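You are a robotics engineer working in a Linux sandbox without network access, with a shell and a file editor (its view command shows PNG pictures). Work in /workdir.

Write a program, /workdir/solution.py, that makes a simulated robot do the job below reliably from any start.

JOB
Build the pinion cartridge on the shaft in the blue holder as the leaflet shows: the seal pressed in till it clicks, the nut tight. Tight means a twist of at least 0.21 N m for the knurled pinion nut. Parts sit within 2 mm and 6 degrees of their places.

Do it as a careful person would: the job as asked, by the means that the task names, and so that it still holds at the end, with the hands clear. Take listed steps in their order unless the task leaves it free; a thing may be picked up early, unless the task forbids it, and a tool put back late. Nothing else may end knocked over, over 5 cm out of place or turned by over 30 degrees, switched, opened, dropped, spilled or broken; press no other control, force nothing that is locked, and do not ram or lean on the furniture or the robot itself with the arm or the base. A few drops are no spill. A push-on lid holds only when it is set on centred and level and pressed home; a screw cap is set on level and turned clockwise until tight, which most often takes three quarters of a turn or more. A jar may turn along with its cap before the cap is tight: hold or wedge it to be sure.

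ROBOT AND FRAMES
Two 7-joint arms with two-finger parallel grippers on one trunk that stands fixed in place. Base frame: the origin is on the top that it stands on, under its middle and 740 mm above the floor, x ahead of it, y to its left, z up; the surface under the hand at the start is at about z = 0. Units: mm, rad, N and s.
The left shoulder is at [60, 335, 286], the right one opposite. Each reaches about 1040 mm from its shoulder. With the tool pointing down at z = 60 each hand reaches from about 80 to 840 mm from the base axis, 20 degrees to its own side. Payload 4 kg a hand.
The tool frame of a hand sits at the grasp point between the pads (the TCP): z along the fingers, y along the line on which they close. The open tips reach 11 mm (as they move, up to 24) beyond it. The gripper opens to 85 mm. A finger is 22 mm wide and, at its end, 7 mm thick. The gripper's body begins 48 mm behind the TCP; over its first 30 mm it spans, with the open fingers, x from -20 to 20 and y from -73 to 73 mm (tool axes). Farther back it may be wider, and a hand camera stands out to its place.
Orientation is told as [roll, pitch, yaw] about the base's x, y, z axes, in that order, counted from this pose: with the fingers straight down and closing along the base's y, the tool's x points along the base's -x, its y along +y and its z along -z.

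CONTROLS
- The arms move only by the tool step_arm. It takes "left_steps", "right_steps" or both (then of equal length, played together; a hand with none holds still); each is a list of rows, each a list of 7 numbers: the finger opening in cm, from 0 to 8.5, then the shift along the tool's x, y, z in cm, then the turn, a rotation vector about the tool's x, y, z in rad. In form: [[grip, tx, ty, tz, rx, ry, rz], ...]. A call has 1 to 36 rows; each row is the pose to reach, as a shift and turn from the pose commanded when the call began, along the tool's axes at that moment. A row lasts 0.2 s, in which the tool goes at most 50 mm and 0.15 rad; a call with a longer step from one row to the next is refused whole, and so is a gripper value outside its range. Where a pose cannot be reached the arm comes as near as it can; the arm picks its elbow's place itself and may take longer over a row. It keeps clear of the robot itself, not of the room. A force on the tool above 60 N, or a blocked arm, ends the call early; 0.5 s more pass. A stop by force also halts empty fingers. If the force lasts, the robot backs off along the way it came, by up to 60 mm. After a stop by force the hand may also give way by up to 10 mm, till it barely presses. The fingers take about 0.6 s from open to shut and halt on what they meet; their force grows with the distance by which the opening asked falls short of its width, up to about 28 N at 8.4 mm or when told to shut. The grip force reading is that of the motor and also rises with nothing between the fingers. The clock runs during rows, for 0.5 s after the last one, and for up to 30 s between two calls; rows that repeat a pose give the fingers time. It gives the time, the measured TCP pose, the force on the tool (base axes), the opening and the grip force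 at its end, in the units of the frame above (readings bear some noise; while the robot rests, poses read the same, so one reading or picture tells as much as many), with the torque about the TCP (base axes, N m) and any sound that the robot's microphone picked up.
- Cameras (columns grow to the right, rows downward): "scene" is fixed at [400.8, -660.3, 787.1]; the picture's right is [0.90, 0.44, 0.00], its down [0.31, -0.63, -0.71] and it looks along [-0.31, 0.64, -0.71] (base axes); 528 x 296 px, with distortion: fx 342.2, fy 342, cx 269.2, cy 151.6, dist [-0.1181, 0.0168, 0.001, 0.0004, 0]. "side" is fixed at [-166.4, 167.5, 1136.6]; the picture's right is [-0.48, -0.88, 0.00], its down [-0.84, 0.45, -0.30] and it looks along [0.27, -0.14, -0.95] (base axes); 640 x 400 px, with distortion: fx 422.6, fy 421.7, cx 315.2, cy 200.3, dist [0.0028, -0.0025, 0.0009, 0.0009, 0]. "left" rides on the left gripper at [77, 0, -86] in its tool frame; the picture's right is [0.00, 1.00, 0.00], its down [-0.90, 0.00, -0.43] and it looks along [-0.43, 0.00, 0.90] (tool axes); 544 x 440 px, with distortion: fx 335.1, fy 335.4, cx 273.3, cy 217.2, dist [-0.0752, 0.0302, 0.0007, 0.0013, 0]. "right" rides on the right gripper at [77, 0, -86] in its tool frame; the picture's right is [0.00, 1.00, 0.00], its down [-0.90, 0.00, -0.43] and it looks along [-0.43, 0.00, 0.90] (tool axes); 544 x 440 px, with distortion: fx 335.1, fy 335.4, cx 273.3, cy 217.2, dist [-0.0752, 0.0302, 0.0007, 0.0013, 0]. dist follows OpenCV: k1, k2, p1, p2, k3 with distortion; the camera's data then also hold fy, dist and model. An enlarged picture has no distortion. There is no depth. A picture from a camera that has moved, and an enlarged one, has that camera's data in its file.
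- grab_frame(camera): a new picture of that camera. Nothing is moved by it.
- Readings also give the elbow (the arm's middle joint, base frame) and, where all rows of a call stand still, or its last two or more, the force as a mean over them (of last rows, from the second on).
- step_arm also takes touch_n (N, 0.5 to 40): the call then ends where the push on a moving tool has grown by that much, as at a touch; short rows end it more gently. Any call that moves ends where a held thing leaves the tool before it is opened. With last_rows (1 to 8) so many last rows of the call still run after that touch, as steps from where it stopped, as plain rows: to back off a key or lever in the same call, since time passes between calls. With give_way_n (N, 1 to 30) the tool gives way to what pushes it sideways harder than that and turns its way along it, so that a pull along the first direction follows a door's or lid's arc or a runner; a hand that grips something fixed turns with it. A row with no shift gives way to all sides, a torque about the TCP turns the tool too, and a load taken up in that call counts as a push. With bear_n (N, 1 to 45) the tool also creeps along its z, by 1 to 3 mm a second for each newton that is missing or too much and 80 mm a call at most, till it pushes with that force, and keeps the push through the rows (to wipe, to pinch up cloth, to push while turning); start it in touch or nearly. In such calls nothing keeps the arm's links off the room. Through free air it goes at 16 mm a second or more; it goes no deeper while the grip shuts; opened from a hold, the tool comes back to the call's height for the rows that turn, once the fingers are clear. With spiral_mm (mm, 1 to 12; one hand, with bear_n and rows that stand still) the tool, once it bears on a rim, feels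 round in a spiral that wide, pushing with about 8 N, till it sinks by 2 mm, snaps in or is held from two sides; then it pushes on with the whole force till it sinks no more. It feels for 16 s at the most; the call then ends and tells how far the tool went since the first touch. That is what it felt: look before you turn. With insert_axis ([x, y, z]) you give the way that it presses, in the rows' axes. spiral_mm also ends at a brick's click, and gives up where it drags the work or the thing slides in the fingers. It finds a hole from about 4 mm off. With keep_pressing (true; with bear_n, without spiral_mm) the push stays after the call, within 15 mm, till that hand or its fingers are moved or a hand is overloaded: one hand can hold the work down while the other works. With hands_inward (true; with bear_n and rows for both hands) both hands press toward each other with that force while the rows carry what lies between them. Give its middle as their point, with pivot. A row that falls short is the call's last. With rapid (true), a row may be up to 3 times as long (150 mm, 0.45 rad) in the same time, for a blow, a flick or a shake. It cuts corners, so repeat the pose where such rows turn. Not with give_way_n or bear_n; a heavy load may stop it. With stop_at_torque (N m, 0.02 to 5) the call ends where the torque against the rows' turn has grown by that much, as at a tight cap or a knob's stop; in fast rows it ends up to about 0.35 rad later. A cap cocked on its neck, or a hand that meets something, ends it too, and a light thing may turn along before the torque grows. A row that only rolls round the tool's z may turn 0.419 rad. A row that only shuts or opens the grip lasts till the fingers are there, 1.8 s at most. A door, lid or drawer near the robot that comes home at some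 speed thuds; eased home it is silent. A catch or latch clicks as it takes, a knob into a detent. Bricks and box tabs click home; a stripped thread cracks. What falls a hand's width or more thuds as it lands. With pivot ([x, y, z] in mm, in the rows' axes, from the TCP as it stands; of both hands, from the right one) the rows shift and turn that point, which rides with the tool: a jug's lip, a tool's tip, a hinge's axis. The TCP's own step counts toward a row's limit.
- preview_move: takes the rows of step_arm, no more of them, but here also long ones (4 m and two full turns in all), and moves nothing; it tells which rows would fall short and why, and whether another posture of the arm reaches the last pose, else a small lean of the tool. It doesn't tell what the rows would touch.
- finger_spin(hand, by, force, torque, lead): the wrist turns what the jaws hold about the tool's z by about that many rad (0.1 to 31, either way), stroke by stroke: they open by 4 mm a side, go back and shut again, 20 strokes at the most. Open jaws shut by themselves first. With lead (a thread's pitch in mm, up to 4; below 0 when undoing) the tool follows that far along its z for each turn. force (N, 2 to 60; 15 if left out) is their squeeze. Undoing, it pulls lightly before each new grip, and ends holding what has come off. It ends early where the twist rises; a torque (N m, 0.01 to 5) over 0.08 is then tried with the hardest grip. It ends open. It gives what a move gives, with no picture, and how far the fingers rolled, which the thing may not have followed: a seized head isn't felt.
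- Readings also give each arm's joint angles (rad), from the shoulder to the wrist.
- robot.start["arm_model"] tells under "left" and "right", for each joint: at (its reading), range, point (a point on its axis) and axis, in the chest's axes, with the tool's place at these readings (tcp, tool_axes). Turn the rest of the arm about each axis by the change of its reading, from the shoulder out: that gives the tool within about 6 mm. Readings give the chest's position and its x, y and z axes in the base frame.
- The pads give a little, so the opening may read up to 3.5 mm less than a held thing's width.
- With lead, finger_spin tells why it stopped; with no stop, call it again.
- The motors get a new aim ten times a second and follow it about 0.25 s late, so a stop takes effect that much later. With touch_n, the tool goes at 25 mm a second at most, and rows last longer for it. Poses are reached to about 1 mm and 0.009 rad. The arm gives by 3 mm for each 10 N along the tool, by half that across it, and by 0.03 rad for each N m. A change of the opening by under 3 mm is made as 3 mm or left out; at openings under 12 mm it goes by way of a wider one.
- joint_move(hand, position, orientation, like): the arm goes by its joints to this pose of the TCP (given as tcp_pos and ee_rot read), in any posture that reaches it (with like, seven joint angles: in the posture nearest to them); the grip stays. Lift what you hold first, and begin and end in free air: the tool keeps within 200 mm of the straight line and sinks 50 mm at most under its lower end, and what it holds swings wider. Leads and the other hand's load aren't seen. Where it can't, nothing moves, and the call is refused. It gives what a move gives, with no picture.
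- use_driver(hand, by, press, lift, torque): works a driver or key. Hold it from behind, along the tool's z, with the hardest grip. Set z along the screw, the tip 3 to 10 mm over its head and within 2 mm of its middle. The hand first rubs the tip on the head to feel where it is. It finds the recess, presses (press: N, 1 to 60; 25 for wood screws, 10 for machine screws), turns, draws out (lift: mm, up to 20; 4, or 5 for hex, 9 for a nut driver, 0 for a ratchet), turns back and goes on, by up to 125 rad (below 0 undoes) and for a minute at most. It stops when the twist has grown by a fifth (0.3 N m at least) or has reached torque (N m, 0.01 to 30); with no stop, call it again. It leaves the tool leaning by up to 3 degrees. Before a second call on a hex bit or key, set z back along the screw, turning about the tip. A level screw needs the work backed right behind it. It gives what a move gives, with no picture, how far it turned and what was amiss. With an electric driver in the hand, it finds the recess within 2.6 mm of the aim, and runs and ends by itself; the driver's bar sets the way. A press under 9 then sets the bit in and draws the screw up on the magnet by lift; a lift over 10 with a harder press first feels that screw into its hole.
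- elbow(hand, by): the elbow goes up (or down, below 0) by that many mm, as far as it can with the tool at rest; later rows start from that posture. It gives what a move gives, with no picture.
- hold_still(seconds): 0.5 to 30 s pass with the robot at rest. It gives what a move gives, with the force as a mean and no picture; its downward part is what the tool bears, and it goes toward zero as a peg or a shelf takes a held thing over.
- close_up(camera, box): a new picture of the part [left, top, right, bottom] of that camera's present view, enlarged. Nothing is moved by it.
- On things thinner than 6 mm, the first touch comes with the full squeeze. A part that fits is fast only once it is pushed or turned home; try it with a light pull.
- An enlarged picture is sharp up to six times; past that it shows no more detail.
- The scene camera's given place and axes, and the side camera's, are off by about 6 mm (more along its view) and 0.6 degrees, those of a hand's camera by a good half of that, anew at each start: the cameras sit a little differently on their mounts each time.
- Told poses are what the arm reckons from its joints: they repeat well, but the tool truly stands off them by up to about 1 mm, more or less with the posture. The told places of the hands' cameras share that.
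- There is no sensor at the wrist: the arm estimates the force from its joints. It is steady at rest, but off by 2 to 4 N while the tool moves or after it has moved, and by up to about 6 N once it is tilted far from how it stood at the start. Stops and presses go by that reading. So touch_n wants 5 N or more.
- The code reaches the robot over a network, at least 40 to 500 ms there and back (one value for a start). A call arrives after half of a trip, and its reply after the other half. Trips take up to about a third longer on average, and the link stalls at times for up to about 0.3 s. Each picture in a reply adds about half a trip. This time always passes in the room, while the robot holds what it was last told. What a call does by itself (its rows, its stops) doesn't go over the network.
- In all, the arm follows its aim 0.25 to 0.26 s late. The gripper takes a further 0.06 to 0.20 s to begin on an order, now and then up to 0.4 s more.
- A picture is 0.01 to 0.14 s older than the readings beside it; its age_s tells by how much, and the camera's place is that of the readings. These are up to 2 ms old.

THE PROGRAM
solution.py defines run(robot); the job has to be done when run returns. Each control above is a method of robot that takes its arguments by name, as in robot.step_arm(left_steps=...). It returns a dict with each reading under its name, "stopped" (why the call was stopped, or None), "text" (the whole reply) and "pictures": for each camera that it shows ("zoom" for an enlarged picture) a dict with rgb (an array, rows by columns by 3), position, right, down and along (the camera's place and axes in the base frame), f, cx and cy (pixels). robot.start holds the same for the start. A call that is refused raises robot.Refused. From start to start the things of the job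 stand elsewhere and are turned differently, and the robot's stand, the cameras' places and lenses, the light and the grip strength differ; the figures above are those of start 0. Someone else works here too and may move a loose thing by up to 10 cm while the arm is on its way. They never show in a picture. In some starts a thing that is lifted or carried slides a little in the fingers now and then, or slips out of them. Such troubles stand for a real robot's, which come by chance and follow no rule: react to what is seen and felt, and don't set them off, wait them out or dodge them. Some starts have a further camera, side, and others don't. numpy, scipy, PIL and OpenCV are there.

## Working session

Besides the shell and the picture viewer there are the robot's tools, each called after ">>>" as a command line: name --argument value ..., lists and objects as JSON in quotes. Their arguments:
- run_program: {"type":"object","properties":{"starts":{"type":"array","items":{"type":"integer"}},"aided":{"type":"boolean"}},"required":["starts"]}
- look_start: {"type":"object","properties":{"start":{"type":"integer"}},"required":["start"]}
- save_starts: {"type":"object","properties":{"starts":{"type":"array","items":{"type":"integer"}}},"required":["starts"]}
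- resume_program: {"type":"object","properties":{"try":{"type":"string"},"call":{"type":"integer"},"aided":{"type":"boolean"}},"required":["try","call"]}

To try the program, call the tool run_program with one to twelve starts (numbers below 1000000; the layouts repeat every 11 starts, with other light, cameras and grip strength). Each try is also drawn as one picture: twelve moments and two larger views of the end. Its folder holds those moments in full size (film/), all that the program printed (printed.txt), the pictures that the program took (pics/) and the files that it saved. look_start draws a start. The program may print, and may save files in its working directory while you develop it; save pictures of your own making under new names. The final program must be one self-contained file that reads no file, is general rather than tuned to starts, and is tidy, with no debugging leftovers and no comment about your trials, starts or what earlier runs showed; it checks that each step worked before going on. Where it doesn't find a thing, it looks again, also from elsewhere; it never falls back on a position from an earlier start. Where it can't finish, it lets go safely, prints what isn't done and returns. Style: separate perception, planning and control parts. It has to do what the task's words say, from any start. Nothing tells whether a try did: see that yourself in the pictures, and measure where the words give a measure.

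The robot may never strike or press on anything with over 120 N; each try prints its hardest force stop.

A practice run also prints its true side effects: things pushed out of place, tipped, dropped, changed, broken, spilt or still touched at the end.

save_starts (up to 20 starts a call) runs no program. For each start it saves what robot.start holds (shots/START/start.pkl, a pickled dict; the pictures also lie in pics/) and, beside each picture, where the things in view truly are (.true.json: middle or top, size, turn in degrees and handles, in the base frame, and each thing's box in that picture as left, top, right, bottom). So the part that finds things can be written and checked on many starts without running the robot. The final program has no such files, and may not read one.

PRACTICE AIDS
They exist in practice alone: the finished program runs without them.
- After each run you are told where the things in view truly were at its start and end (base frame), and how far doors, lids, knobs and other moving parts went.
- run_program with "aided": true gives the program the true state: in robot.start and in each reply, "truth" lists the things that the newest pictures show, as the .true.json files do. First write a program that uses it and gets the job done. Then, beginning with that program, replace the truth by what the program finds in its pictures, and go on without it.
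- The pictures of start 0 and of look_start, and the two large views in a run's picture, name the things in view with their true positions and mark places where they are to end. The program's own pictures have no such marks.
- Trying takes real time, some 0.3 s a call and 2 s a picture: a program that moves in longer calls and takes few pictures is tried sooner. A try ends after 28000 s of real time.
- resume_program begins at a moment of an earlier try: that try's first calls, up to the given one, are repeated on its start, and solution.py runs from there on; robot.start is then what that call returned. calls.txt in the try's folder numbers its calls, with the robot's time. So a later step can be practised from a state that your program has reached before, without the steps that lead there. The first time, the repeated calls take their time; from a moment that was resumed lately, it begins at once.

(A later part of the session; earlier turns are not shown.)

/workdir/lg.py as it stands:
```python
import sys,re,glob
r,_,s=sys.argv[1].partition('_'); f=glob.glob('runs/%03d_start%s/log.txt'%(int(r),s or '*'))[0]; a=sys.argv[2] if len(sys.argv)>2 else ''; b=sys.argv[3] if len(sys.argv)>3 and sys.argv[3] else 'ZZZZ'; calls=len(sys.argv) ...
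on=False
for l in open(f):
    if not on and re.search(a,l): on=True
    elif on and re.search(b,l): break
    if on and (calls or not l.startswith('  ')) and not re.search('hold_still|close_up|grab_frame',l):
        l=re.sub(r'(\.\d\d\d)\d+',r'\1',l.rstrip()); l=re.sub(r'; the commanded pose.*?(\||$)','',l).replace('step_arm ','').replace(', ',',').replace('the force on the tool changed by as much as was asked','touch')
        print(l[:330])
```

>>> resume_program --try "060_start2007" --call 384 --aided true

```text
start 2007: the program ran to its end; ended at 885 s after 62 calls; force stops 0; side effects: none; picture: runs/061_start2007/film.png
truly, at the start (base frame, mm): brass depth shim middle [246.0, -166.0, 16.0], turned 101.0 degrees; large bearing cone middle [261.0, 38.0, 8.0], turned 51.0 degrees; large bearing cup middle [21.0, -220.0, 7.0], turned 99.0 degrees; black spacer sleeve middle [185.0, -234.0, 11.0], turned 84.0 degrees; red bearing cage middle [-6.0, -107.0, 30.0], turned 86.0 degrees; small bearing cup middle [164.0, 153.0, 6.0], turned 103.0 degrees; small bearing cone middle [170.0, 279.0, 8.0], turned 115.0 degrees; black oil slinger middle [234.0, -106.0, 16.0], turned 101.0 degrees; splined drive flange middle [47.0, 208.0, 13.0], turned 121.0 degrees; pinion washer middle [224.0, -49.0, 17.0], turned 101.0 degrees; green oil seal middle [270.0, 138.0, 6.0], turned 110.0 degrees; knurled pinion nut middle [263.0, 318.0, 8.0], turned 83.0 degrees; pinion shaft middle [120.0, 30.0, 70.0], turned 90.0 degrees; shim board middle [234.0, -106.0, 8.0], turned 101.0 degrees
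truly, at the end (base frame, mm): brass depth shim middle [119.0, 30.0, 39.0], turned 65.0 degrees; large bearing cone middle [119.0, 30.0, 47.0], turned 15.0 degrees; large bearing cup middle [120.0, 30.0, 49.0], turned 70.0 degrees; black spacer sleeve middle [120.0, 30.0, 66.0], turned 55.0 degrees; red bearing cage middle [120.0, 29.0, 74.0], turned 142.0 degrees; small bearing cup middle [120.0, 30.0, 83.0], turned 127.0 degrees; small bearing cone middle [119.0, 30.0, 85.0], turned 157.0 degrees; black oil slinger middle [120.0, 30.0, 93.0], turned 79.0 degrees; splined drive flange middle [120.0, 30.0, 106.0], turned -159.0 degrees; pinion washer middle [120.0, 30.0, 120.0], turned 83.0 degrees; green oil seal middle [120.0, 29.0, 101.0], turned 83.0 degrees; knurled pinion nut middle [120.0, 30.0, 129.0], turned -30.0 degrees; pinion shaft middle [120.0, 30.0, 70.0], turned 85.0 degrees; shim board middle [234.0, -106.0, 8.0], turned 101.0 degrees; pinion leaflet middle [-216.0, -23.0, 133.0], turned 92.0 degrees
```

```bash
cd /workdir && python3 lg.py 61_2007 'pick' 'DONE' c | cut -c1-200 | sed -n 8,34p
```

```text
   395 left  t 628.3 [267.3,310.9,29.1] [0.002,0.523,-1.045] F [-0.5,-1.6,1.3] w 31.6 40.6
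   396 left  t 630.4 [267.3,310.7,43.7] [0.002,0.523,-1.045] F [0.0,-1.5,-0.4] w 31.6 41.0
   397 left  t 632.5 [265.7,309.9,83.3] [0.002,0.523,-1.045] F [0.2,-1.2,-1.2] w 31.6 40.9
   398 joint_move left  t 634.9 [256.8,108.9,62.9] [-0.202,0.168,-1.63] F [0.7,-0.7,0.6] w 31.6 40.7
   399 joint_move left  t 638.1 [182.9,-133.2,241.2] [0.65,0.032,-2.859] F [0.4,-0.7,-1.2] w 31.6 40.5
400 joint_move REFUSED it found no way there; nothing moved
401 joint_move REFUSED it found no way there; nothing moved
   402 joint_move left  t 640.3 [194.8,-166.7,262.6] [0.74,0.246,3.121] F [-0.1,0.0,-2.2] w 31.6 40.9
   403 joint_move left  t 641.9 [190.3,-187.8,276.7] [0.733,0.478,2.787] F [-0.4,-0.8,-0.7] w 31.6 40.4
404 joint_move REFUSED it found no way there; nothing moved
   405 left  t 649.2 [159.0,-182.7,271.6] [0.38,0.788,1.899] F [1.1,-2.1,-0.2] w 31.6 40.7
   406 joint_move left  t 653.5 [128.2,31.5,193.5] [0.005,0.522,0.265] F [0.5,-2.5,0.3] w 31.6 40.9
mount 0.262 0.091 [0.87,0.29,0.0,2.09,-0.54,1.07,2.35]
   407 left  t 655.4 [127.8,31.4,169.2] [0.007,0.522,0.267] F [-1.2,-2.3,0.5] w 31.6 41.2
    truth 409 [[119.0,29.0,148.0],158.0,0,[140.0,156.0]]
held [0.29,-0.4,-0.36] [0.02,0.05] 0.903 tip [120.12,29.26,131.99] 0.942
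miss [-0.03,0.26,-0.0] 0.0
   410 left {'touch_n': 6.0} t 659.1 [128.0,31.6,158.8] [0.005,0.523,0.265] F [0.9,-1.0,2.0] w 31.6 40.9 stopped in row 6 (left hand): touch
down 129.488 wanted 127.5 [0.9,-1.0,2.0]
    truth 412 [[120.0,30.0,138.0],158.0,0,[130.0,146.0]]
held [0.2,-0.16,-0.9] [0.03,0.1] 0.944 tip [120.14,29.38,132.07] 0.495
   413 left  t 664.3 [125.4,23.4,158.5] [0.003,0.524,-0.836] F [-0.4,-2.8,-2.1] w 31.6 40.8
   414 left  t 665.6 [125.4,23.4,158.5] [0.003,0.524,-0.836] F [0.1,-1.6,1.8] w 45.6 0.1
   415 left  t 666.5 [125.2,22.9,179.1] [0.002,0.522,-0.836] F [0.2,-2.2,1.3] w 45.6 0.1
    truth 417 [[120.0,30.0,137.0],95.0,0,[129.0,145.0]]
   418 left  t 668.9 [125.9,23.0,195.0] [0.002,0.522,-0.836] F [-0.3,-1.2,0.7] w 45.6 0.0
inspect nut tip [119.81,29.25,132.0] 24.75 0.04 [0.3,-0.36,-0.0]
```

```bash
cd /workdir && for r in 2007 170 174; do grep -m1 -B5 "TROUBLE.*cone slipped" runs/060_start$r/log.txt | cut -c1-210; echo; done; grep -h "TROUBLE.*slipped" runs/046_*/log.txt runs/057_*/log.txt runs/060_*/log.txt | sed 's/.* the \(.*\) slipped.*/\1/' | sort | uniq -c; cat runs/047_*/printed.txt runs/059_*/printed.txt | grep slipped | sed 's/.*: the \(.*\) slipped.*/\1/' | sort | uniq -c
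```

```text
   121 step_arm left {'touch_n': 6.0} t 209.7 [124.7, 28.7, 95.8] [0.0, 0.592, 0.26] F [-0.2, -1.1, 0.7] w 46.4 40.3 
wound 68.006 [-0.2, -1.1, 0.7]
   122 step_arm left {'touch_n': 6.0} t 211.3 [124.6, 28.5, 90.6] [0.002, 0.592, 0.26] F [-0.7, -2.0, 0.6] w 46.4 41.2 stopped in row 5 (left hand): the force on the tool changed by as much as was asked; the co
down 62.806 wanted 39.5 [-0.7, -2.0, 0.6]
   123 step_arm left  t 212.4 [124.8, 29.1, 91.3] [0.005, 0.593, 0.321] F [-0.8, -1.0, 0.5] w 28.9 0.0 stopped in row 3 (left hand): the held thing left the tool; the commanded pose is now the measured one
TROUBLE fit the large bearing cone the large bearing cone slipped out of the fingers 

   119 step_arm left {'touch_n': 6.0} t 194.2 [125.4, 30.3, 95.0] [-0.003, 0.593, 0.263] F [0.4, 0.3, -0.4] w 46.3 37.3 
wound 67.753 [0.4, 0.3, -0.4]
   120 step_arm left {'touch_n': 6.0} t 195.5 [125.8, 30.9, 92.8] [0.003, 0.592, 0.269] F [2.5, 2.6, 1.1] w 38.4 11.9 stopped in row 3 (left hand): the force on the tool changed by as much as was asked; the com
down 65.553 wanted 39.5 [2.5, 2.6, 1.1]
   121 step_arm left  t 199.5 [125.3, 30.5, 92.9] [0.002, 0.59, 0.258] F [1.1, -0.5, 1.0] w 32.1 0.0 
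TROUBLE fit the large bearing cone the large bearing cone slipped out of the fingers 

miss [-0.1, 0.19, -0.0] 0.0
   89 step_arm left {'touch_n': 6.0} t 132.5 [124.4, -18.1, 98.0] [0.004, 0.592, 0.0] F [-0.7, -0.6, 0.2] w 46.4 43.9 
   90 step_arm left {'touch_n': 6.0} t 140.4 [124.5, -17.9, 92.7] [0.002, 0.592, -0.002] F [-0.9, -0.9, -0.1] w 46.4 44.1 
wound 67.252 [-0.9, -0.9, -0.1]
   91 step_arm left {'touch_n': 6.0} t 142.4 [124.4, -17.8, 83.7] [0.002, 0.593, -0.002] F [-1.0, -0.5, 1.7] w 32.0 0.0 stopped in row 7 (left hand): the force on the tool changed by as much as was asked; the c
TROUBLE fit the large bearing cone the large bearing cone slipped out of the fingers 

      4 bearing cage
      1 drive flange
      7 large bearing cone
      1 nut
      3 oil seal
      1 small bearing cone
      3 small bearing cup
      1 spacer sleeve
      3 bearing cage
      1 brass shim
      3 large bearing cone
      2 nut
      2 oil seal
```

```bash
cd /workdir && python3 build.py && python3 lint.py && sed -n 1,132p solution.py && sed -n 1,39p src/plan.py; grep -n -i "start [0-9]\|run [0-9]\|trial\|debug\|dbg\|truth\|open(\|pickle\|print(" solution.py
```

```text
unused top run
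unused function run
2015 lines
"""Builds the pinion cartridge on the shaft in the blue holder.

The hand cameras find the holder and the twelve parts, and are calibrated on the shaft's tip. In the leaflet's order,
each part is taken with leaning fingers, so that the camera looks down its bore, centred on the shaft by sight, felt
down to its seat and inspected. The seal is pressed till it clicks, and the nut is turned till the wrist feels the
torque. A part that has been moved or has fallen is looked for, set upright if need be, and fetched again.

Units are mm, rad and N, in the robot's base frame, unless a name or a comment says otherwise.
"""
from contextlib import suppress
from copy import copy
from dataclasses import dataclass, replace
from functools import partial

import cv2
import numpy as np
from scipy.ndimage import gaussian_filter1d
from scipy.optimize import least_squares
from scipy.sparse.csgraph import dijkstra
from scipy.spatial import Delaunay
from scipy.spatial.transform import Rotation


# ---- Models: the robot -----------------------------------------------------------------------------------------------

HANDS = ('left', 'right')
UP = np.array([0., 0., 1.])
TOOL_DOWN = np.diag([-1., 1., -1.])
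CAMERA_PLACE = np.array([77., 0., -86.])
CAMERA_PITCH = np.radians(25.5)
PAD_HALF_WIDTH = 11.0


def rot(vector):
    return Rotation.from_rotvec(vector).as_matrix()


def rotvec(matrix):
    return Rotation.from_matrix(matrix).as_rotvec()


def from_rpy(angles):
    return Rotation.from_euler('xyz', angles).as_matrix() @ TOOL_DOWN


def to_rpy(axes):
    return Rotation.from_matrix(axes @ TOOL_DOWN.T).as_euler('xyz')


def wrap(angle, period=2 * np.pi):
    return (angle + period / 2) % period - period / 2


def unit(vector):
    return vector / np.linalg.norm(vector, axis=-1, keepdims=True)


def tip_reach(opening):
    """How far the finger tips stand out beyond the TCP at this opening."""
    return np.interp(opening, [20, 30, 40, 50, 60, 70, 85], [24.1, 23.6, 22.5, 21.0, 19.0, 16.2, 11.0])


class Kinematics:
    """One arm as a product of turns about its joint axes; all methods take batches."""

    def __init__(self, model, chest):
        turn, shift = np.eye(3), np.array(chest, float)
        points, axes = [], []
        for axis, point, reading in zip(model['axis'], model['point'], model['at']):
            axis, point = unit(np.array(axis)), np.array(point)
            points.append(turn @ point + shift)
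            axes.append(turn @ axis)
            back = rot(-reading * axis)
            shift, turn = shift + turn @ (point - back @ point), turn @ back
        self.points, self.axes = np.array(points), np.array(axes)
        self.tcp = turn @ model['tcp'] + shift
        self.tool = Rotation.from_matrix(turn @ np.array(model['tool_axes']).T).as_matrix()
        self.low, self.high = np.array(model['range']).T
        self.signs = np.sign(self.axes.sum(1))
        self.cross = np.array([np.cross(np.eye(3), axis) for axis in self.axes])
        self.shoulder = np.append(self.points[0, :2], self.points[1, 2])
        self.upper, self.fore = np.diff(self.points[1::2, 2])
        self.hand = self.tcp[2] - self.points[5, 2]

    def forward(self, q):
        """Joint places (n, 7, 3), joint axes (n, 7, 3), TCP (n, 3) and tool axes (n, 3, 3)."""
        q = np.atleast_2d(q)
        turn, shift = np.tile(np.eye(3), (len(q), 1, 1)), np.zeros((len(q), 3))
        places, axes = np.empty((2, len(q), 7, 3))
        for j, (point, cross) in enumerate(zip(self.points, self.cross)):
            places[:, j], axes[:, j] = turn @ point + shift, turn @ self.axes[j]
            angle = q[:, j, None, None]
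            turn = turn @ (np.eye(3) + np.sin(angle) * cross + (1 - np.cos(angle)) * (cross @ cross))
            shift = places[:, j] - turn @ point
        return places, axes, turn @ self.tcp + shift, turn @ self.tool

    def solve(self, q, tcp, axes, rounds=4):
        """Postures near q for the poses given, and how many mm each one misses by."""
        q = np.array(np.atleast_2d(q))
        for done in range(rounds + 1):
            places, joint_axes, at, turned = self.forward(q)
            twist = np.cross(turned, axes + 0 * turned, axis=1).sum(2) / 2
            error = np.concatenate([tcp - at, 300 * twist], 1)
            if done == rounds:
                return q, np.linalg.norm(error, axis=1)
            jac = np.concatenate([np.cross(joint_axes, at[:, None] - places), 300 * joint_axes], 2)
            gram = jac.transpose(0, 2, 1) @ jac + 25 * np.eye(6)
            q += np.clip((jac @ np.linalg.solve(gram, error[..., None]))[..., 0], -0.4, 0.4)

    def seeds(self, tcp, axes, swivel, flip_wrist):
        """Closed-form postures that leave out the small sideways offsets of the links."""
        reach = tcp - self.hand * axes[:, :, 2] - self.shoulder
        length = np.clip(np.linalg.norm(reach, axis=1), 150, self.upper + self.fore - 0.5)
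        along = unit(reach)
        side = unit(np.cross(UP, along))
        out = np.cos(swivel)[:, None] * np.cross(along, side) + np.sin(swivel)[:, None] * side
        lift = np.arccos((self.upper ** 2 + length ** 2 - self.fore ** 2) / (2 * self.upper * length))
        bend = np.arccos((length ** 2 - self.upper ** 2 - self.fore ** 2) / (2 * self.upper * self.fore))
        z = np.cos(lift)[:, None] * along + np.sin(lift)[:, None] * out
        y = np.cross(out, along)
        upper = np.stack([np.cross(y, z), y, z], 2)
        wrist = (upper @ rot(bend[:, None] * [0, 1, 0])).transpose(0, 2, 1) @ axes @ self.tool.T

        def zyz(m, flip):
            sign = 1 - 2 * flip
            return [np.arctan2(sign * m[:, 1, 2], sign * m[:, 0, 2]), sign * np.arccos(np.clip(m[:, 2, 2], -1, 1)),
                    np.arctan2(sign * m[:, 2, 1], -sign * m[:, 2, 0])]
        return np.stack(zyz(upper, 0) + [bend] + zyz(wrist, flip_wrist), 1) * self.signs

    def slack(self, q):
        """Angle left to the nearest joint limit."""
        return np.minimum(q - self.low, self.high - q).min(-1)
from dataclasses import dataclass, replace
from scipy.sparse.csgraph import dijkstra
from kin import *

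# Balls (x, y, z, radius) in the tool frame that enclose the wrist, the gripper's body and its cameras.
HAND_BALLS = np.array([
    (0, 0, -310, 52), (0, 0, -265, 46), (0, 0, -220, 45), (0, 0, -175, 45), (0, 0, -135, 42),
    (0, 0, -105, 38), (0, 0, -72, 24), (64, -30, -148, 24), (64, 0, -148, 26), (64, 30, -148, 24),
    (85, 0, -97, 21), (58, 0, -112, 14), (-40, 0, -100, 30)], float)
# The trunk as upright posts (x, y, radius, bottom, top) and its leaning mast as balls.
TRUNK_POSTS = np.array([(0, 0, 52, 0, 65), (0, 0, 34, 0, 104), (44, 0, 30, 76, 104), (-42, 0, 30, 76, 104),
                        (-85, 0, 38, 76, 120)], float)
# The column under each shoulder; the robot keeps a wider berth of its front.
COLUMN_POSTS = np.array([(0, 0, 48, 0, 290), (8, 0, 51, 0, 290)], float)
MAST_BALLS = np.vstack([np.linspace((0, 0, 110, 27), (-161, 0, 715, 30), 20), (-114, 0, 818, 95)])
NO_POSTS = np.zeros((0, 5))


def hand_balls(opening, load=None):
    """The hand with its fingers at this opening, and a load (radius, depth below the tips) if any."""
    half, tip = opening / 2, tip_reach(opening)
    finger = np.array([(0, 26 + half / 2, -62, 24), (0, half + 13, tip - 46, 19)] + [
        (x, half + y, tip - z, r) for x, y, z, r in
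        ((-5, 5, 20, 9), (5, 5, 20, 9), (-6.5, 3.5, 6, 6), (6.5, 3.5, 6, 6))])
    balls = [HAND_BALLS, finger, finger * [1, -1, 1, 1]]
    if load is not None:
        radius, depth = load
        balls.append([((radius - 8) * np.cos(a), (radius - 8) * np.sin(a), tip + depth - 6, 10)
                      for a in np.arange(10) * np.pi / 5])
    return np.vstack(balls)


def parked(roll):
    """Postures with the hand well above the bench, facing all ways."""
    shapes = ((0.15, 1.65, 1.34), (-0.1, 1.45, 1.79), (0.35, 1.3, 1.49), (-0.15, 0.9, 1.9), (0.15, 0.4, 0.5))
    return np.array([(turn, a, 0, b, 0, c, np.clip(roll, -2.6, 2.6))
                     for turn in np.radians(np.arange(-160, 161, 20)) for a, b, c in shapes])


1664:                print(f'Trying to {name}: {trouble}.')
2014:    print('Not done: ' + ', '.join(name for name, _ in steps) + '.' if steps else 'The cartridge is built.')
```

```bash
cd /workdir && rm -rf old/src_062 && cp -r src old/src_062 && cp solution.py old/solution_062.py && md5sum solution.py
```

```text
3104ec8877bc599fdef9abf6d90ac370  solution.py
```

>>> run_program --starts '[3001,3002,3003,3004,3005,3006,3007,3008,3009,3010,3011,3012]'

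```text
start 3001: the program ran to its end; ended at 866 s after 431 calls; force stops 0; side effects: none; picture: runs/062_start3001/film.png
truly, at the start (base frame, mm): brass depth shim middle [266.0, -231.0, 16.0], turned 76.0 degrees; large bearing cone middle [169.0, -152.0, 8.0], turned 120.0 degrees; large bearing cup middle [31.0, -109.0, 7.0], turned 89.0 degrees; black spacer sleeve middle [170.0, -234.0, 11.0], turned 68.0 degrees; red bearing cage middle [26.0, -227.0, 30.0], turned 92.0 degrees; small bearing cup middle [235.0, 0.0, 6.0], turned 102.0 degrees; small bearing cone middle [55.0, 201.0, 8.0], turned 99.0 degrees; black oil slinger middle [281.0, -171.0, 16.0], turned 76.0 degrees; splined drive flange middle [13.0, 117.0, 13.0], turned 118.0 degrees; pinion washer middle [294.0, -114.0, 17.0], turned 76.0 degrees; green oil seal middle [254.0, 167.0, 6.0], turned 104.0 degrees; knurled pinion nut middle [175.0, 161.0, 8.0], turned 93.0 degrees; shim board middle [281.0, -171.0, 8.0], turned 76.0 degrees
truly, at the end (base frame, mm): brass depth shim middle [120.0, -20.0, 39.0], turned 34.0 degrees; large bearing cone middle [120.0, -20.0, 47.0], turned 109.0 degrees; large bearing cup middle [120.0, -19.0, 49.0], turned 89.0 degrees; black spacer sleeve middle [120.0, -20.0, 66.0], turned 29.0 degrees; red bearing cage middle [120.0, -20.0, 74.0], turned 19.0 degrees; small bearing cup middle [120.0, -20.0, 83.0], turned 88.0 degrees; small bearing cone middle [120.0, -20.0, 85.0], turned 111.0 degrees; black oil slinger middle [120.0, -20.0, 93.0], turned 37.0 degrees; splined drive flange middle [120.0, -20.0, 106.0], turned 77.0 degrees; pinion washer middle [120.0, -20.0, 120.0], turned 81.0 degrees; green oil seal middle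 [120.0, -20.0, 101.0], turned 113.0 degrees; knurled pinion nut middle [120.0, -20.0, 129.0], turned -76.0 degrees; pinion shaft middle [120.0, -20.0, 70.0], turned 81.0 degrees; shim board middle [281.0, -171.0, 8.0], turned 76.0 degrees; pinion leaflet middle [-179.0, -46.0, 133.0], turned 89.0 degrees; bolt bin middle [450.0, 705.0, 420.0], turned 0.0 degrees
Trying to fit the large bearing cone: the large bearing cone slipped out of the fingers.
The cartridge is built.

start 3002: the program ran to its end; ended at 1162 s after 783 calls; force stops 0; side effects: pc washer on the floor; picture: runs/062_start3002/film.png
truly, at the start (base frame, mm): brass depth shim middle [319.0, -270.0, 16.0], turned 73.0 degrees; large bearing cone middle [190.0, -173.0, 8.0], turned 84.0 degrees; large bearing cup middle [225.0, -259.0, 7.0], turned 89.0 degrees; black spacer sleeve middle [316.0, -349.0, 11.0], turned 84.0 degrees; red bearing cage middle [43.0, -132.0, 30.0], turned 74.0 degrees; small bearing cup middle [171.0, 142.0, 6.0], turned 92.0 degrees; small bearing cone middle [85.0, 226.0, 8.0], turned 60.0 degrees; black oil slinger middle [336.0, -211.0, 16.0], turned 73.0 degrees; splined drive flange middle [21.0, 126.0, 13.0], turned 103.0 degrees; pinion washer middle [353.0, -155.0, 17.0], turned 73.0 degrees; green oil seal middle [341.0, 76.0, 6.0], turned 108.0 degrees; knurled pinion nut middle [271.0, 236.0, 8.0], turned 65.0 degrees; shim board middle [336.0, -211.0, 8.0], turned 73.0 degrees; pinion shaft middle [170.0, -20.0, 70.0], turned 90.0 degrees
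truly, at the end (base frame, mm): brass depth shim middle [170.0, -20.0, 39.0], turned 93.0 degrees; large bearing cone middle [170.0, -20.0, 47.0], turned 106.0 degrees; large bearing cup middle [170.0, -20.0, 49.0], turned 127.0 degrees; black spacer sleeve middle [170.0, -20.0, 66.0], turned 149.0 degrees; red bearing cage middle [170.0, -20.0, 74.0], turned 89.0 degrees; small bearing cup middle [170.0, -20.0, 84.0], turned 120.0 degrees; small bearing cone middle [170.0, -20.0, 85.0], turned 60.0 degrees; black oil slinger middle [170.0, -20.0, 93.0], turned 94.0 degrees; splined drive flange middle [170.0, -20.0, 107.0], turned 150.0 degrees; pinion washer middle [992.0, 967.0, -738.0], turned -94.0 degrees; green oil seal middle [170.0, -20.0, 102.0], turned 107.0 degrees; knurled pinion nut middle [271.0, 236.0, 8.0], turned 65.0 degrees; pinion shaft middle [170.0, -20.0, 70.0], turned 90.0 degrees; pinion leaflet middle [-170.0, -41.0, 133.0], turned 86.0 degrees; shim board middle [336.0, -211.0, 8.0], turned 73.0 degrees
Trying to fit the large bearing cup: the large bearing cup slipped out of the fingers.
Trying to fit the bearing cage: it is no longer where it was.
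Trying to fit the small bearing cup: the small bearing cup slipped out of the fingers.
Trying to fit the oil seal: the oil seal slipped out of the fingers.
Trying to fit the drive flange: the drive flange slipped out of the fingers.
Trying to fit the washer: the washer slipped out of the fingers.
Trying to fit the washer: it was not found.
Trying to fit the washer: it was not found.
Trying to fit the washer: it was not found.
Trying to fit the washer: it was not found.
Trying to fit the washer: it was not found.
Trying to fit the washer: it was not found.
Trying to fit the washer: it was not found.
Not done: fit the washer, fit the nut, tighten the nut.

start 3003: the program ran to its end; ended at 995 s after 519 calls; force stops 0; side effects: none; picture: runs/062_start3003/film.png
truly, at the start (base frame, mm): brass depth shim middle [57.0, 237.0, 16.0], turned -101.0 degrees; large bearing cone middle [201.0, 56.0, 8.0], turned -56.0 degrees; large bearing cup middle [142.0, 145.0, 7.0], turned -68.0 degrees; black spacer sleeve middle [163.0, 240.0, 11.0], turned -126.0 degrees; red bearing cage middle [319.0, 92.0, 30.0], turned -87.0 degrees; small bearing cup middle [164.0, -121.0, 6.0], turned -93.0 degrees; small bearing cone middle [151.0, -262.0, 8.0], turned -102.0 degrees; black oil slinger middle [45.0, 176.0, 16.0], turned -101.0 degrees; splined drive flange middle [255.0, -227.0, 13.0], turned -62.0 degrees; pinion washer middle [33.0, 119.0, 17.0], turned -101.0 degrees; green oil seal middle [90.0, -81.0, 6.0], turned -75.0 degrees; knurled pinion nut middle [158.0, -329.0, 8.0], turned -62.0 degrees; pinion leaflet middle [514.0, -67.0, 133.0], turned -84.0 degrees; white tray middle [305.0, 585.0, 13.0], turned -90.0 degrees; pinion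 shaft middle [180.0, -30.0, 70.0], turned -90.0 degrees
truly, at the end (base frame, mm): brass depth shim middle [180.0, -30.0, 39.0], turned -98.0 degrees; large bearing cone middle [180.0, -30.0, 47.0], turned -60.0 degrees; large bearing cup middle [180.0, -30.0, 49.0], turned -93.0 degrees; black spacer sleeve middle [180.0, -30.0, 66.0], turned 107.0 degrees; red bearing cage middle [180.0, -30.0, 74.0], turned -50.0 degrees; small bearing cup middle [180.0, -30.0, 83.0], turned -149.0 degrees; small bearing cone middle [180.0, -30.0, 85.0], turned -135.0 degrees; black oil slinger middle [180.0, -30.0, 93.0], turned -117.0 degrees; splined drive flange middle [180.0, -30.0, 106.0], turned -42.0 degrees; pinion washer middle [180.0, -30.0, 120.0], turned -107.0 degrees; green oil seal middle [180.0, -30.0, 101.0], turned -85.0 degrees; knurled pinion nut middle [180.0, -30.0, 129.0], turned 94.0 degrees; pinion shaft middle [180.0, -30.0, 70.0], turned -98.0 degrees; shim board middle [45.0, 176.0, 8.0], turned -101.0 degrees; pinion leaflet middle [514.0, -67.0, 133.0], turned -84.0 degrees; white tray middle [305.0, 585.0, 13.0], turned -90.0 degrees
Trying to fit the spacer sleeve: the spacer sleeve slipped out of the fingers.
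Trying to fit the bearing cage: it is no longer where it was.
Trying to fit the bearing cage: the bearing cage slipped out of the fingers.
The cartridge is built.

start 3004: the program ran to its end; ended at 1126 s after 517 calls; force stops 0; side effects: none; picture: runs/062_start3004/film.png
truly, at the start (base frame, mm): brass depth shim middle [33.0, -110.0, 16.0], turned -75.0 degrees; large bearing cone middle [146.0, -348.0, 8.0], turned -88.0 degrees; large bearing cup middle [232.0, -185.0, 7.0], turned -84.0 degrees; black spacer sleeve middle [232.0, -91.0, 11.0], turned -122.0 degrees; red bearing cage middle [251.0, -283.0, 30.0], turned -67.0 degrees; small bearing cup middle [211.0, -522.0, 6.0], turned -83.0 degrees; small bearing cone middle [124.0, -670.0, 8.0], turned -90.0 degrees; black oil slinger middle [49.0, -170.0, 16.0], turned -75.0 degrees; splined drive flange middle [265.0, -608.0, 13.0], turned -117.0 degrees; pinion washer middle [64.0, -226.0, 17.0], turned -75.0 degrees; green oil seal middle [57.0, -519.0, 6.0], turned -118.0 degrees; knurled pinion nut middle [4.0, -652.0, 8.0], turned -91.0 degrees; pinion leaflet middle [506.0, -463.0, 133.0], turned -83.0 degrees; pinion shaft middle [180.0, -430.0, 70.0], turned -90.0 degrees
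truly, at the end (base frame, mm): brass depth shim middle [179.0, -430.0, 39.0], turned -18.0 degrees; large bearing cone middle [180.0, -430.0, 47.0], turned -126.0 degrees; large bearing cup middle [180.0, -430.0, 49.0], turned -71.0 degrees; black spacer sleeve middle [180.0, -430.0, 66.0], turned -79.0 degrees; red bearing cage middle [180.0, -430.0, 74.0], turned -37.0 degrees; small bearing cup middle [181.0, -430.0, 83.0], turned -60.0 degrees; small bearing cone middle [180.0, -430.0, 85.0], turned -128.0 degrees; black oil slinger middle [180.0, -430.0, 93.0], turned -49.0 degrees; splined drive flange middle [180.0, -430.0, 106.0], turned 141.0 degrees; pinion washer middle [180.0, -430.0, 120.0], turned -57.0 degrees; green oil seal middle [180.0, -430.0, 101.0], turned -92.0 degrees; knurled pinion nut middle [180.0, -430.0, 129.0], turned 85.0 degrees; pinion shaft middle [180.0, -430.0, 70.0], turned -95.0 degrees; pinion leaflet middle [506.0, -463.0, 133.0], turned -83.0 degrees; shim board middle [49.0, -170.0, 8.0], turned -75.0 degrees
Trying to fit the nut: it is no longer where it was.
The cartridge is built.

start 3005: the program ran to its end; ended at 956 s after 482 calls; force stops 0; side effects: none; picture: runs/062_start3005/film.png
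truly, at the start (base frame, mm): brass depth shim middle [223.0, -292.0, 16.0], turned 81.0 degrees; large bearing cone middle [250.0, -22.0, 8.0], turned 69.0 degrees; large bearing cup middle [138.0, -144.0, 7.0], turned 74.0 degrees; black spacer sleeve middle [52.0, -219.0, 11.0], turned 116.0 degrees; red bearing cage middle [-5.0, -131.0, 30.0], turned 99.0 degrees; small bearing cup middle [113.0, 74.0, 6.0], turned 93.0 degrees; small bearing cone middle [163.0, 234.0, 8.0], turned 112.0 degrees; black oil slinger middle [233.0, -230.0, 16.0], turned 81.0 degrees; splined drive flange middle [-16.0, 129.0, 13.0], turned 100.0 degrees; pinion washer middle [241.0, -173.0, 17.0], turned 81.0 degrees; green oil seal middle [222.0, 143.0, 6.0], turned 98.0 degrees; knurled pinion nut middle [315.0, 121.0, 8.0], turned 66.0 degrees
truly, at the end (base frame, mm): brass depth shim middle [119.0, -20.0, 39.0], turned 61.0 degrees; large bearing cone middle [119.0, -20.0, 47.0], turned 52.0 degrees; large bearing cup middle [119.0, -20.0, 49.0], turned 56.0 degrees; black spacer sleeve middle [119.0, -20.0, 66.0], turned 98.0 degrees; red bearing cage middle [119.0, -19.0, 74.0], turned 93.0 degrees; small bearing cup middle [119.0, -19.0, 84.0], turned 51.0 degrees; small bearing cone middle [121.0, 297.0, 8.0], turned -49.0 degrees; black oil slinger middle [233.0, -230.0, 16.0], turned 81.0 degrees; splined drive flange middle [-16.0, 129.0, 13.0], turned 100.0 degrees; pinion washer middle [241.0, -173.0, 17.0], turned 81.0 degrees; green oil seal middle [222.0, 143.0, 6.0], turned 98.0 degrees; knurled pinion nut middle [315.0, 121.0, 8.0], turned 66.0 degrees; pinion shaft middle [119.0, -20.0, 70.0], turned 91.0 degrees; pinion leaflet middle [-208.0, 37.0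, 133.0], turned 86.0 degrees; shim board middle [233.0, -230.0, 8.0], turned 81.0 degrees
Trying to fit the brass shim: it could not be centred on the shaft.
Trying to fit the large bearing cone: the large bearing cone slipped out of the fingers.
Trying to fit the small bearing cone: it does not go down the shaft.
Trying to fit the small bearing cone: the small bearing cone slipped out of the fingers.
Trying to fit the small bearing cone: the fingers closed to 37 mm, which is not its width.
Trying to fit the small bearing cone: it is no longer where it was.
Trying to fit the small bearing cone: it is no longer where it was.
Trying to fit the small bearing cone: it is no longer where it was.
Trying to fit the small bearing cone: it is no longer where it was.
Trying to fit the small bearing cone: it is no longer where it was.
Not done: fit the small bearing cone, fit the oil slinger, fit the oil seal, press the seal in, fit the drive flange, fit the washer, fit the nut, tighten the nut.

start 3006: the program ran to its end; ended at 905 s after 418 calls; force stops 0; side effects: none; picture: runs/062_start3006/film.png
truly, at the start (base frame, mm): brass depth shim middle [315.0, -193.0, 16.0], turned 83.0 degrees; large bearing cone middle [323.0, 5.0, 8.0], turned 78.0 degrees; large bearing cup middle [90.0, -76.0, 7.0], turned 118.0 degrees; black spacer sleeve middle [147.0, -293.0, 11.0], turned 117.0 degrees; red bearing cage middle [101.0, -188.0, 30.0], turned 96.0 degrees; small bearing cup middle [202.0, 110.0, 6.0], turned 106.0 degrees; small bearing cone middle [124.0, 195.0, 8.0], turned 96.0 degrees; black oil slinger middle [323.0, -131.0, 16.0], turned 83.0 degrees; splined drive flange middle [9.0, 193.0, 13.0], turned 113.0 degrees; pinion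 washer middle [330.0, -74.0, 17.0], turned 83.0 degrees; green oil seal middle [285.0, 208.0, 6.0], turned 95.0 degrees; knurled pinion nut middle [283.0, 274.0, 8.0], turned 104.0 degrees; shim board middle [323.0, -131.0, 8.0], turned 83.0 degrees; pinion shaft middle [170.0, 30.0, 70.0], turned 90.0 degrees
truly, at the end (base frame, mm): brass depth shim middle [170.0, 31.0, 39.0], turned 49.0 degrees; large bearing cone middle [170.0, 30.0, 47.0], turned 40.0 degrees; large bearing cup middle [170.0, 31.0, 49.0], turned 115.0 degrees; black spacer sleeve middle [170.0, 30.0, 66.0], turned 84.0 degrees; red bearing cage middle [170.0, 30.0, 74.0], turned 83.0 degrees; small bearing cup middle [171.0, 31.0, 83.0], turned 126.0 degrees; small bearing cone middle [170.0, 30.0, 85.0], turned 82.0 degrees; black oil slinger middle [170.0, 30.0, 93.0], turned 49.0 degrees; splined drive flange middle [170.0, 30.0, 106.0], turned 81.0 degrees; pinion washer middle [170.0, 30.0, 120.0], turned 113.0 degrees; green oil seal middle [170.0, 30.0, 101.0], turned 90.0 degrees; knurled pinion nut middle [170.0, 30.0, 129.0], turned -135.0 degrees; pinion shaft middle [170.0, 30.0, 70.0], turned 85.0 degrees; shim board middle [323.0, -131.0, 8.0], turned 83.0 degrees; pinion leaflet middle [-159.0, -25.0, 133.0], turned 89.0 degrees
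The cartridge is built.

start 3007: the program ran to its end; ended at 949 s after 521 calls; force stops 0; side effects: none; picture: runs/062_start3007/film.png
truly, at the start (base frame, mm): brass depth shim middle [57.0, -105.0, 16.0], turned -88.0 degrees; large bearing cone middle [140.0, -233.0, 8.0], turned -102.0 degrees; large bearing cup middle [246.0, -100.0, 7.0], turned -108.0 degrees; black spacer sleeve middle [271.0, 12.0, 11.0], turned -52.0 degrees; red bearing cage middle [241.0, -213.0, 30.0], turned -89.0 degrees; small bearing cup middle [246.0, -427.0, 6.0], turned -59.0 degrees; small bearing cone middle [140.0, -547.0, 8.0], turned -82.0 degrees; black oil slinger middle [59.0, -167.0, 16.0], turned -88.0 degrees; splined drive flange middle [228.0, -523.0, 13.0], turned -82.0 degrees; pinion washer middle [61.0, -225.0, 17.0], turned -88.0 degrees; green oil seal middle [62.0, -436.0, 6.0], turned -59.0 degrees; knurled pinion nut middle [11.0, -598.0, 8.0], turned -126.0 degrees; pinion leaflet middle [458.0, -408.0, 133.0], turned -77.0 degrees
truly, at the end (base frame, mm): large bearing cone middle [180.0, -330.0, 47.0], turned -154.0 degrees; large bearing cup middle [180.0, -330.0, 49.0], turned -150.0 degrees; black spacer sleeve middle [180.0, -330.0, 66.0], turned -65.0 degrees; red bearing cage middle [180.0, -331.0, 74.0], turned -98.0 degrees; small bearing cup middle [180.0, -330.0, 83.0], turned -84.0 degrees; small bearing cone middle [180.0, -330.0, 85.0], turned -114.0 degrees; black oil slinger middle [180.0, -330.0, 93.0], turned -51.0 degrees; splined drive flange middle [180.0, -330.0, 106.0], turned -160.0 degrees; pinion washer middle [179.0, -330.0, 120.0], turned -72.0 degrees; green oil seal middle [180.0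, -331.0, 101.0], turned 11.0 degrees; knurled pinion nut middle [180.0, -330.0, 129.0], turned 105.0 degrees; pinion shaft middle [180.0, -330.0, 70.0], turned -96.0 degrees; shim board middle [59.0, -167.0, 8.0], turned -88.0 degrees; pinion leaflet middle [458.0, -408.0, 133.0], turned -77.0 degrees
Trying to fit the large bearing cup: the fingers met something on the way down.
Trying to fit the large bearing cup: the fingers met something on the way down.
Trying to fit the large bearing cup: the fingers met something on the way down.
Trying to fit the large bearing cup: the fingers met something on the way down.
Trying to fit the large bearing cup: the fingers met something on the way down.
The cartridge is built.

start 3008: the program ran to its end; ended at 863 s after 435 calls; force stops 0; side effects: none; picture: runs/062_start3008/film.png
truly, at the start (base frame, mm): brass depth shim middle [246.0, -166.0, 16.0], turned 101.0 degrees; large bearing cone middle [261.0, 38.0, 8.0], turned 51.0 degrees; large bearing cup middle [21.0, -220.0, 7.0], turned 99.0 degrees; black spacer sleeve middle [185.0, -234.0, 11.0], turned 84.0 degrees; red bearing cage middle [-6.0, -107.0, 30.0], turned 86.0 degrees; small bearing cup middle [164.0, 153.0, 6.0], turned 103.0 degrees; small bearing cone middle [170.0, 279.0, 8.0], turned 115.0 degrees; black oil slinger middle [234.0, -106.0, 16.0], turned 101.0 degrees; splined drive flange middle [47.0, 208.0, 13.0], turned 121.0 degrees; pinion washer middle [224.0, -49.0, 17.0], turned 101.0 degrees; green oil seal middle [270.0, 138.0, 6.0], turned 110.0 degrees; knurled pinion nut middle [263.0, 318.0, 8.0], turned 83.0 degrees; shim board middle [234.0, -106.0, 8.0], turned 101.0 degrees; pinion shaft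 middle [120.0, 30.0, 70.0], turned 90.0 degrees
truly, at the end (base frame, mm): brass depth shim middle [120.0, 30.0, 39.0], turned 61.0 degrees; large bearing cone middle [120.0, 30.0, 47.0], turned 7.0 degrees; large bearing cup middle [120.0, 30.0, 49.0], turned 74.0 degrees; black spacer sleeve middle [120.0, 30.0, 66.0], turned 47.0 degrees; red bearing cage middle [120.0, 30.0, 74.0], turned 80.0 degrees; small bearing cup middle [120.0, 30.0, 83.0], turned 114.0 degrees; small bearing cone middle [120.0, 30.0, 85.0], turned 136.0 degrees; black oil slinger middle [120.0, 30.0, 93.0], turned 74.0 degrees; splined drive flange middle [120.0, 30.0, 106.0], turned 138.0 degrees; pinion washer middle [120.0, 30.0, 120.0], turned 89.0 degrees; green oil seal middle [120.0, 30.0, 101.0], turned 123.0 degrees; knurled pinion nut middle [120.0, 30.0, 129.0], turned -50.0 degrees; pinion shaft middle [120.0, 30.0, 70.0], turned 82.0 degrees; shim board middle [234.0, -106.0, 8.0], turned 101.0 degrees; pinion leaflet middle [-216.0, -23.0, 133.0], turned 92.0 degrees
Trying to fit the bearing cage: it is no longer where it was.
The cartridge is built.

start 3009: the program ran to its end; ended at 967 s after 427 calls; force stops 0; side effects: none; picture: runs/062_start3009/film.png
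truly, at the start (base frame, mm): brass depth shim middle [274.0, -258.0, 16.0], turned 82.0 degrees; large bearing cone middle [175.0, -83.0, 8.0], turned 83.0 degrees; large bearing cup middle [193.0, -181.0, 7.0], turned 99.0 degrees; black spacer sleeve middle [12.0, -257.0, 11.0], turned 80.0 degrees; red bearing cage middle [58.0, -151.0, 30.0], turned 73.0 degrees; small bearing cup middle [236.0, 33.0, 6.0], turned 104.0 degrees; small bearing cone middle [165.0, 270.0, 8.0], turned 104.0 degrees; black oil slinger middle [283.0, -196.0, 16.0], turned 82.0 degrees; splined drive flange middle [75.0, 185.0, 13.0], turned 90.0 degrees; pinion washer middle [291.0, -139.0, 17.0], turned 82.0 degrees; green oil seal middle [188.0, 194.0, 6.0], turned 86.0 degrees; knurled pinion nut middle [152.0, 333.0, 8.0], turned 86.0 degrees; shim board middle [283.0, -196.0, 8.0], turned 82.0 degrees
truly, at the end (base frame, mm): brass depth shim middle [120.0, 30.0, 39.0], turned 46.0 degrees; large bearing cone middle [120.0, 30.0, 47.0], turned 17.0 degrees; large bearing cup middle [120.0, 30.0, 49.0], turned 68.0 degrees; black spacer sleeve middle [120.0, 30.0, 66.0], turned 15.0 degrees; red bearing cage middle [120.0, 30.0, 74.0], turned 79.0 degrees; small bearing cup middle [120.0, 30.0, 83.0], turned 74.0 degrees; small bearing cone middle [120.0, 30.0, 85.0], turned 112.0 degrees; black oil slinger middle [120.0, 30.0, 93.0], turned 33.0 degrees; splined drive flange middle [120.0, 30.0, 106.0], turned 78.0 degrees; pinion washer middle [120.0, 30.0, 120.0], turned 102.0 degrees; green oil seal middle [120.0, 30.0, 101.0], turned 95.0 degrees; knurled pinion nut middle [120.0, 30.0, 129.0], turned -81.0 degrees; pinion shaft middle [120.0, 30.0, 70.0], turned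 82.0 degrees; pinion leaflet middle [-209.0, -33.0, 133.0], turned 96.0 degrees; shim board middle [283.0, -196.0, 8.0], turned 82.0 degrees
Trying to fit the large bearing cone: it is no longer where it was.
The cartridge is built.

start 3010: the program ran to its end; ended at 970 s after 425 calls; force stops 0; side effects: none; picture: runs/062_start3010/film.png
truly, at the start (base frame, mm): brass depth shim middle [341.0, -322.0, 16.0], turned 87.0 degrees; large bearing cone middle [269.0, -73.0, 8.0], turned 72.0 degrees; large bearing cup middle [169.0, -187.0, 7.0], turned 71.0 degrees; black spacer sleeve middle [198.0, -349.0, 11.0], turned 126.0 degrees; red bearing cage middle [56.0, -189.0, 30.0], turned 70.0 degrees; small bearing cup middle [154.0, 67.0, 6.0], turned 63.0 degrees; small bearing cone middle [75.0, 228.0, 8.0], turned 95.0 degrees; black oil slinger middle [345.0, -260.0, 16.0], turned 87.0 degrees; splined drive flange middle [40.0, 129.0, 13.0], turned 77.0 degrees; pinion washer middle [349.0, -202.0, 17.0], turned 87.0 degrees; green oil seal middle [273.0, 104.0, 6.0], turned 109.0 degrees; knurled pinion nut middle [198.0, 291.0, 8.0], turned 92.0 degrees; shim board middle [345.0, -260.0, 8.0], turned 87.0 degrees; pinion shaft middle [170.0, -20.0, 70.0], turned 90.0 degrees
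truly, at the end (base frame, mm): brass depth shim middle [170.0, -20.0, 39.0], turned 114.0 degrees; large bearing cone middle [170.0, -20.0, 47.0], turned 58.0 degrees; large bearing cup middle [170.0, -20.0, 49.0], turned 66.0 degrees; black spacer sleeve middle [170.0, -20.0, 66.0], turned 96.0 degrees; red bearing cage middle [169.0, -20.0, 74.0], turned 81.0 degrees; small bearing cup middle [170.0, -20.0, 83.0], turned 82.0 degrees; small bearing cone middle [170.0, -20.0, 85.0], turned -16.0 degrees; black oil slinger middle [170.0, -20.0, 93.0], turned 116.0 degrees; splined drive flange middle [170.0, -20.0, 106.0], turned 79.0 degrees; pinion washer middle [170.0, -19.0, 120.0], turned 101.0 degrees; green oil seal middle [169.0, -20.0, 101.0], turned 78.0 degrees; knurled pinion nut middle [170.0, -20.0, 129.0], turned -153.0 degrees; pinion shaft middle [170.0, -20.0, 70.0], turned 82.0 degrees; pinion leaflet middle [-174.0, -31.0, 133.0], turned 92.0 degrees; shim board middle [345.0, -260.0, 8.0], turned 87.0 degrees; bolt bin middle [500.0, 705.0, 420.0], turned 0.0 degrees
Trying to fit the bearing cage: it is no longer where it was.
The cartridge is built.

start 3011: the program ran to its end; ended at 894 s after 423 calls; force stops 0; side effects: none; picture: runs/062_start3011/film.png
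truly, at the start (base frame, mm): brass depth shim middle [294.0, -203.0, 16.0], turned 86.0 degrees; large bearing cone middle [284.0, 15.0, 8.0], turned 93.0 degrees; large bearing cup middle [185.0, -135.0, 7.0], turned 78.0 degrees; black spacer sleeve middle [277.0, -264.0, 11.0], turned 100.0 degrees; red bearing cage middle [20.0, -148.0, 30.0], turned 107.0 degrees; small bearing cup middle [113.0, 160.0, 6.0], turned 115.0 degrees; small bearing cone middle [181.0, 285.0, 8.0], turned 121.0 degrees; black oil slinger middle [298.0, -142.0, 16.0], turned 86.0 degrees; splined drive flange middle [14.0, 99.0, 13.0], turned 56.0 degrees; pinion washer middle [302.0, -84.0, 17.0], turned 86.0 degrees; green oil seal middle [231.0, 89.0, 6.0], turned 88.0 degrees; knurled pinion nut middle [315.0, 205.0, 8.0], turned 98.0 degrees; shim board middle [298.0, -142.0, 8.0], turned 86.0 degrees
truly, at the end (base frame, mm): brass depth shim middle [120.0, 30.0, 39.0], turned 48.0 degrees; large bearing cone middle [120.0, 30.0, 47.0], turned 54.0 degrees; large bearing cup middle [120.0, 30.0, 49.0], turned 59.0 degrees; black spacer sleeve middle [120.0, 30.0, 66.0], turned 35.0 degrees; red bearing cage middle [120.0, 30.0, 74.0], turned 80.0 degrees; small bearing cup middle [120.0, 30.0, 83.0], turned 143.0 degrees; small bearing cone middle [120.0, 30.0, 85.0], turned 139.0 degrees; black oil slinger middle [120.0, 30.0, 93.0], turned 49.0 degrees; splined drive flange middle [120.0, 30.0, 106.0], turned 18.0 degrees; pinion washer middle [120.0, 29.0, 120.0], turned 79.0 degrees; green oil seal middle [120.0, 30.0, 101.0], turned 78.0 degrees; knurled pinion nut middle [120.0, 30.0, 129.0], turned -43.0 degrees; pinion shaft middle [120.0, 30.0, 70.0], turned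 82.0 degrees; shim board middle [298.0, -142.0, 8.0], turned 86.0 degrees; pinion leaflet middle [-204.0, 22.0, 133.0], turned 94.0 degrees
The cartridge is built.

start 3012: the program ran to its end; ended at 951 s after 417 calls; force stops 0; side effects: none; picture: runs/062_start3012/film.png
truly, at the start (base frame, mm): brass depth shim middle [266.0, -231.0, 16.0], turned 76.0 degrees; large bearing cone middle [169.0, -152.0, 8.0], turned 120.0 degrees; large bearing cup middle [31.0, -109.0, 7.0], turned 89.0 degrees; black spacer sleeve middle [170.0, -234.0, 11.0], turned 68.0 degrees; red bearing cage middle [26.0, -227.0, 30.0], turned 92.0 degrees; small bearing cup middle [235.0, 0.0, 6.0], turned 102.0 degrees; small bearing cone middle [55.0, 201.0, 8.0], turned 99.0 degrees; black oil slinger middle [281.0, -171.0, 16.0], turned 76.0 degrees; splined drive flange middle [13.0, 117.0, 13.0], turned 118.0 degrees; pinion washer middle [294.0, -114.0, 17.0], turned 76.0 degrees; green oil seal middle [254.0, 167.0, 6.0], turned 104.0 degrees; knurled pinion nut middle [175.0, 161.0, 8.0], turned 93.0 degrees; shim board middle [281.0, -171.0, 8.0], turned 76.0 degrees
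truly, at the end (base frame, mm): brass depth shim middle [120.0, -20.0, 39.0], turned 34.0 degrees; large bearing cone middle [120.0, -20.0, 47.0], turned 101.0 degrees; large bearing cup middle [121.0, -20.0, 49.0], turned 81.0 degrees; black spacer sleeve middle [120.0, -20.0, 66.0], turned 30.0 degrees; red bearing cage middle [121.0, -20.0, 73.0], turned 22.0 degrees; small bearing cup middle [121.0, -21.0, 83.0], turned 77.0 degrees; small bearing cone middle [120.0, -20.0, 85.0], turned 154.0 degrees; black oil slinger middle [120.0, -20.0, 93.0], turned 33.0 degrees; splined drive flange middle [120.0, -20.0, 106.0], turned 80.0 degrees; pinion washer middle [120.0, -21.0, 120.0], turned 82.0 degrees; green oil seal middle [121.0, -20.0, 101.0], turned 117.0 degrees; knurled pinion nut middle [120.0, -20.0, 129.0], turned -82.0 degrees; pinion shaft middle [120.0, -20.0, 70.0], turned 84.0 degrees; shim board middle [281.0, -171.0, 8.0], turned 76.0 degrees; pinion leaflet middle [-179.0, -46.0, 133.0], turned 89.0 degrees; bolt bin middle [450.0, 705.0, 420.0], turned 0.0 degrees
The cartridge is built.
```

```bash
cd /workdir && ls runs/062_start3005/pics/*.png | xargs -n1 basename | sed 's/.png//;s/_zoom/z/' | tr '\n' ' '; echo; awk '{printf "%s:%s ", $1,substr($4,1,1)}' runs/062_start3005/calls.txt | cut -c1-100; head -3 runs/062_start3005/calls.txt; cat runs/062_start3005/pics/$(ls runs/062_start3005/pics | grep zoom.json | tail -1) | cut -c1-600
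```

```text
000_left 000_right 000_scene 000_side 003_left 004z 006z 007z 008z 009z 011z 012z 013z 014z 016z 021_left 022z 023z 029z 033z 038z 041z 045z 048z 054z 058z 069z 073z 076z 080z 084z 087z 091z 105z 109z 119z 123z 126z 135z 141z 145z 154z 158z 161z 169z 172z 175z 185z 188z 192z 206z 212z 216z 225z 231z 237z 242z 250z 256z 261z 265z 274z 277z 283z 290z 293z 297z 300z 303z 306z 312z 316z 325z 329z 332z 336z 342z 346z 355z 358z 361z 368z 371z 374z 383z 394z 397z 400z 420z 424z 435_right 436z 437z 442z 456_right 457z 462z 470_right 471z 472z 473z 481z 488_left 489z 490z 491z 492z 493z 494z 500_right 501z 509z 515_left 516z 521z 527_left 528z 529z 530z 536z 
1:j 2:h 3:g 4:c 5:c 6:c 7:c 8:c 9:c 10:c 11:c 12:c 13:c 14:j 15:j 16:h 17:g 18:c 19:c 20:j 21:s 22:h
1 2.2 s joint_move
2 3.5 s hold_still
3 3.8 s grab_frame
{"position": [68.8, -4.1, 233.5], "right": [0.2617, 0.9651, -0.0016], "down": [0.9619, -0.261, -0.0814], "along": [-0.079, 0.0198, -0.9967], "f": 1117.4, "cx": 258.0, "cy": 20.5, "age_s": 0.028}
```

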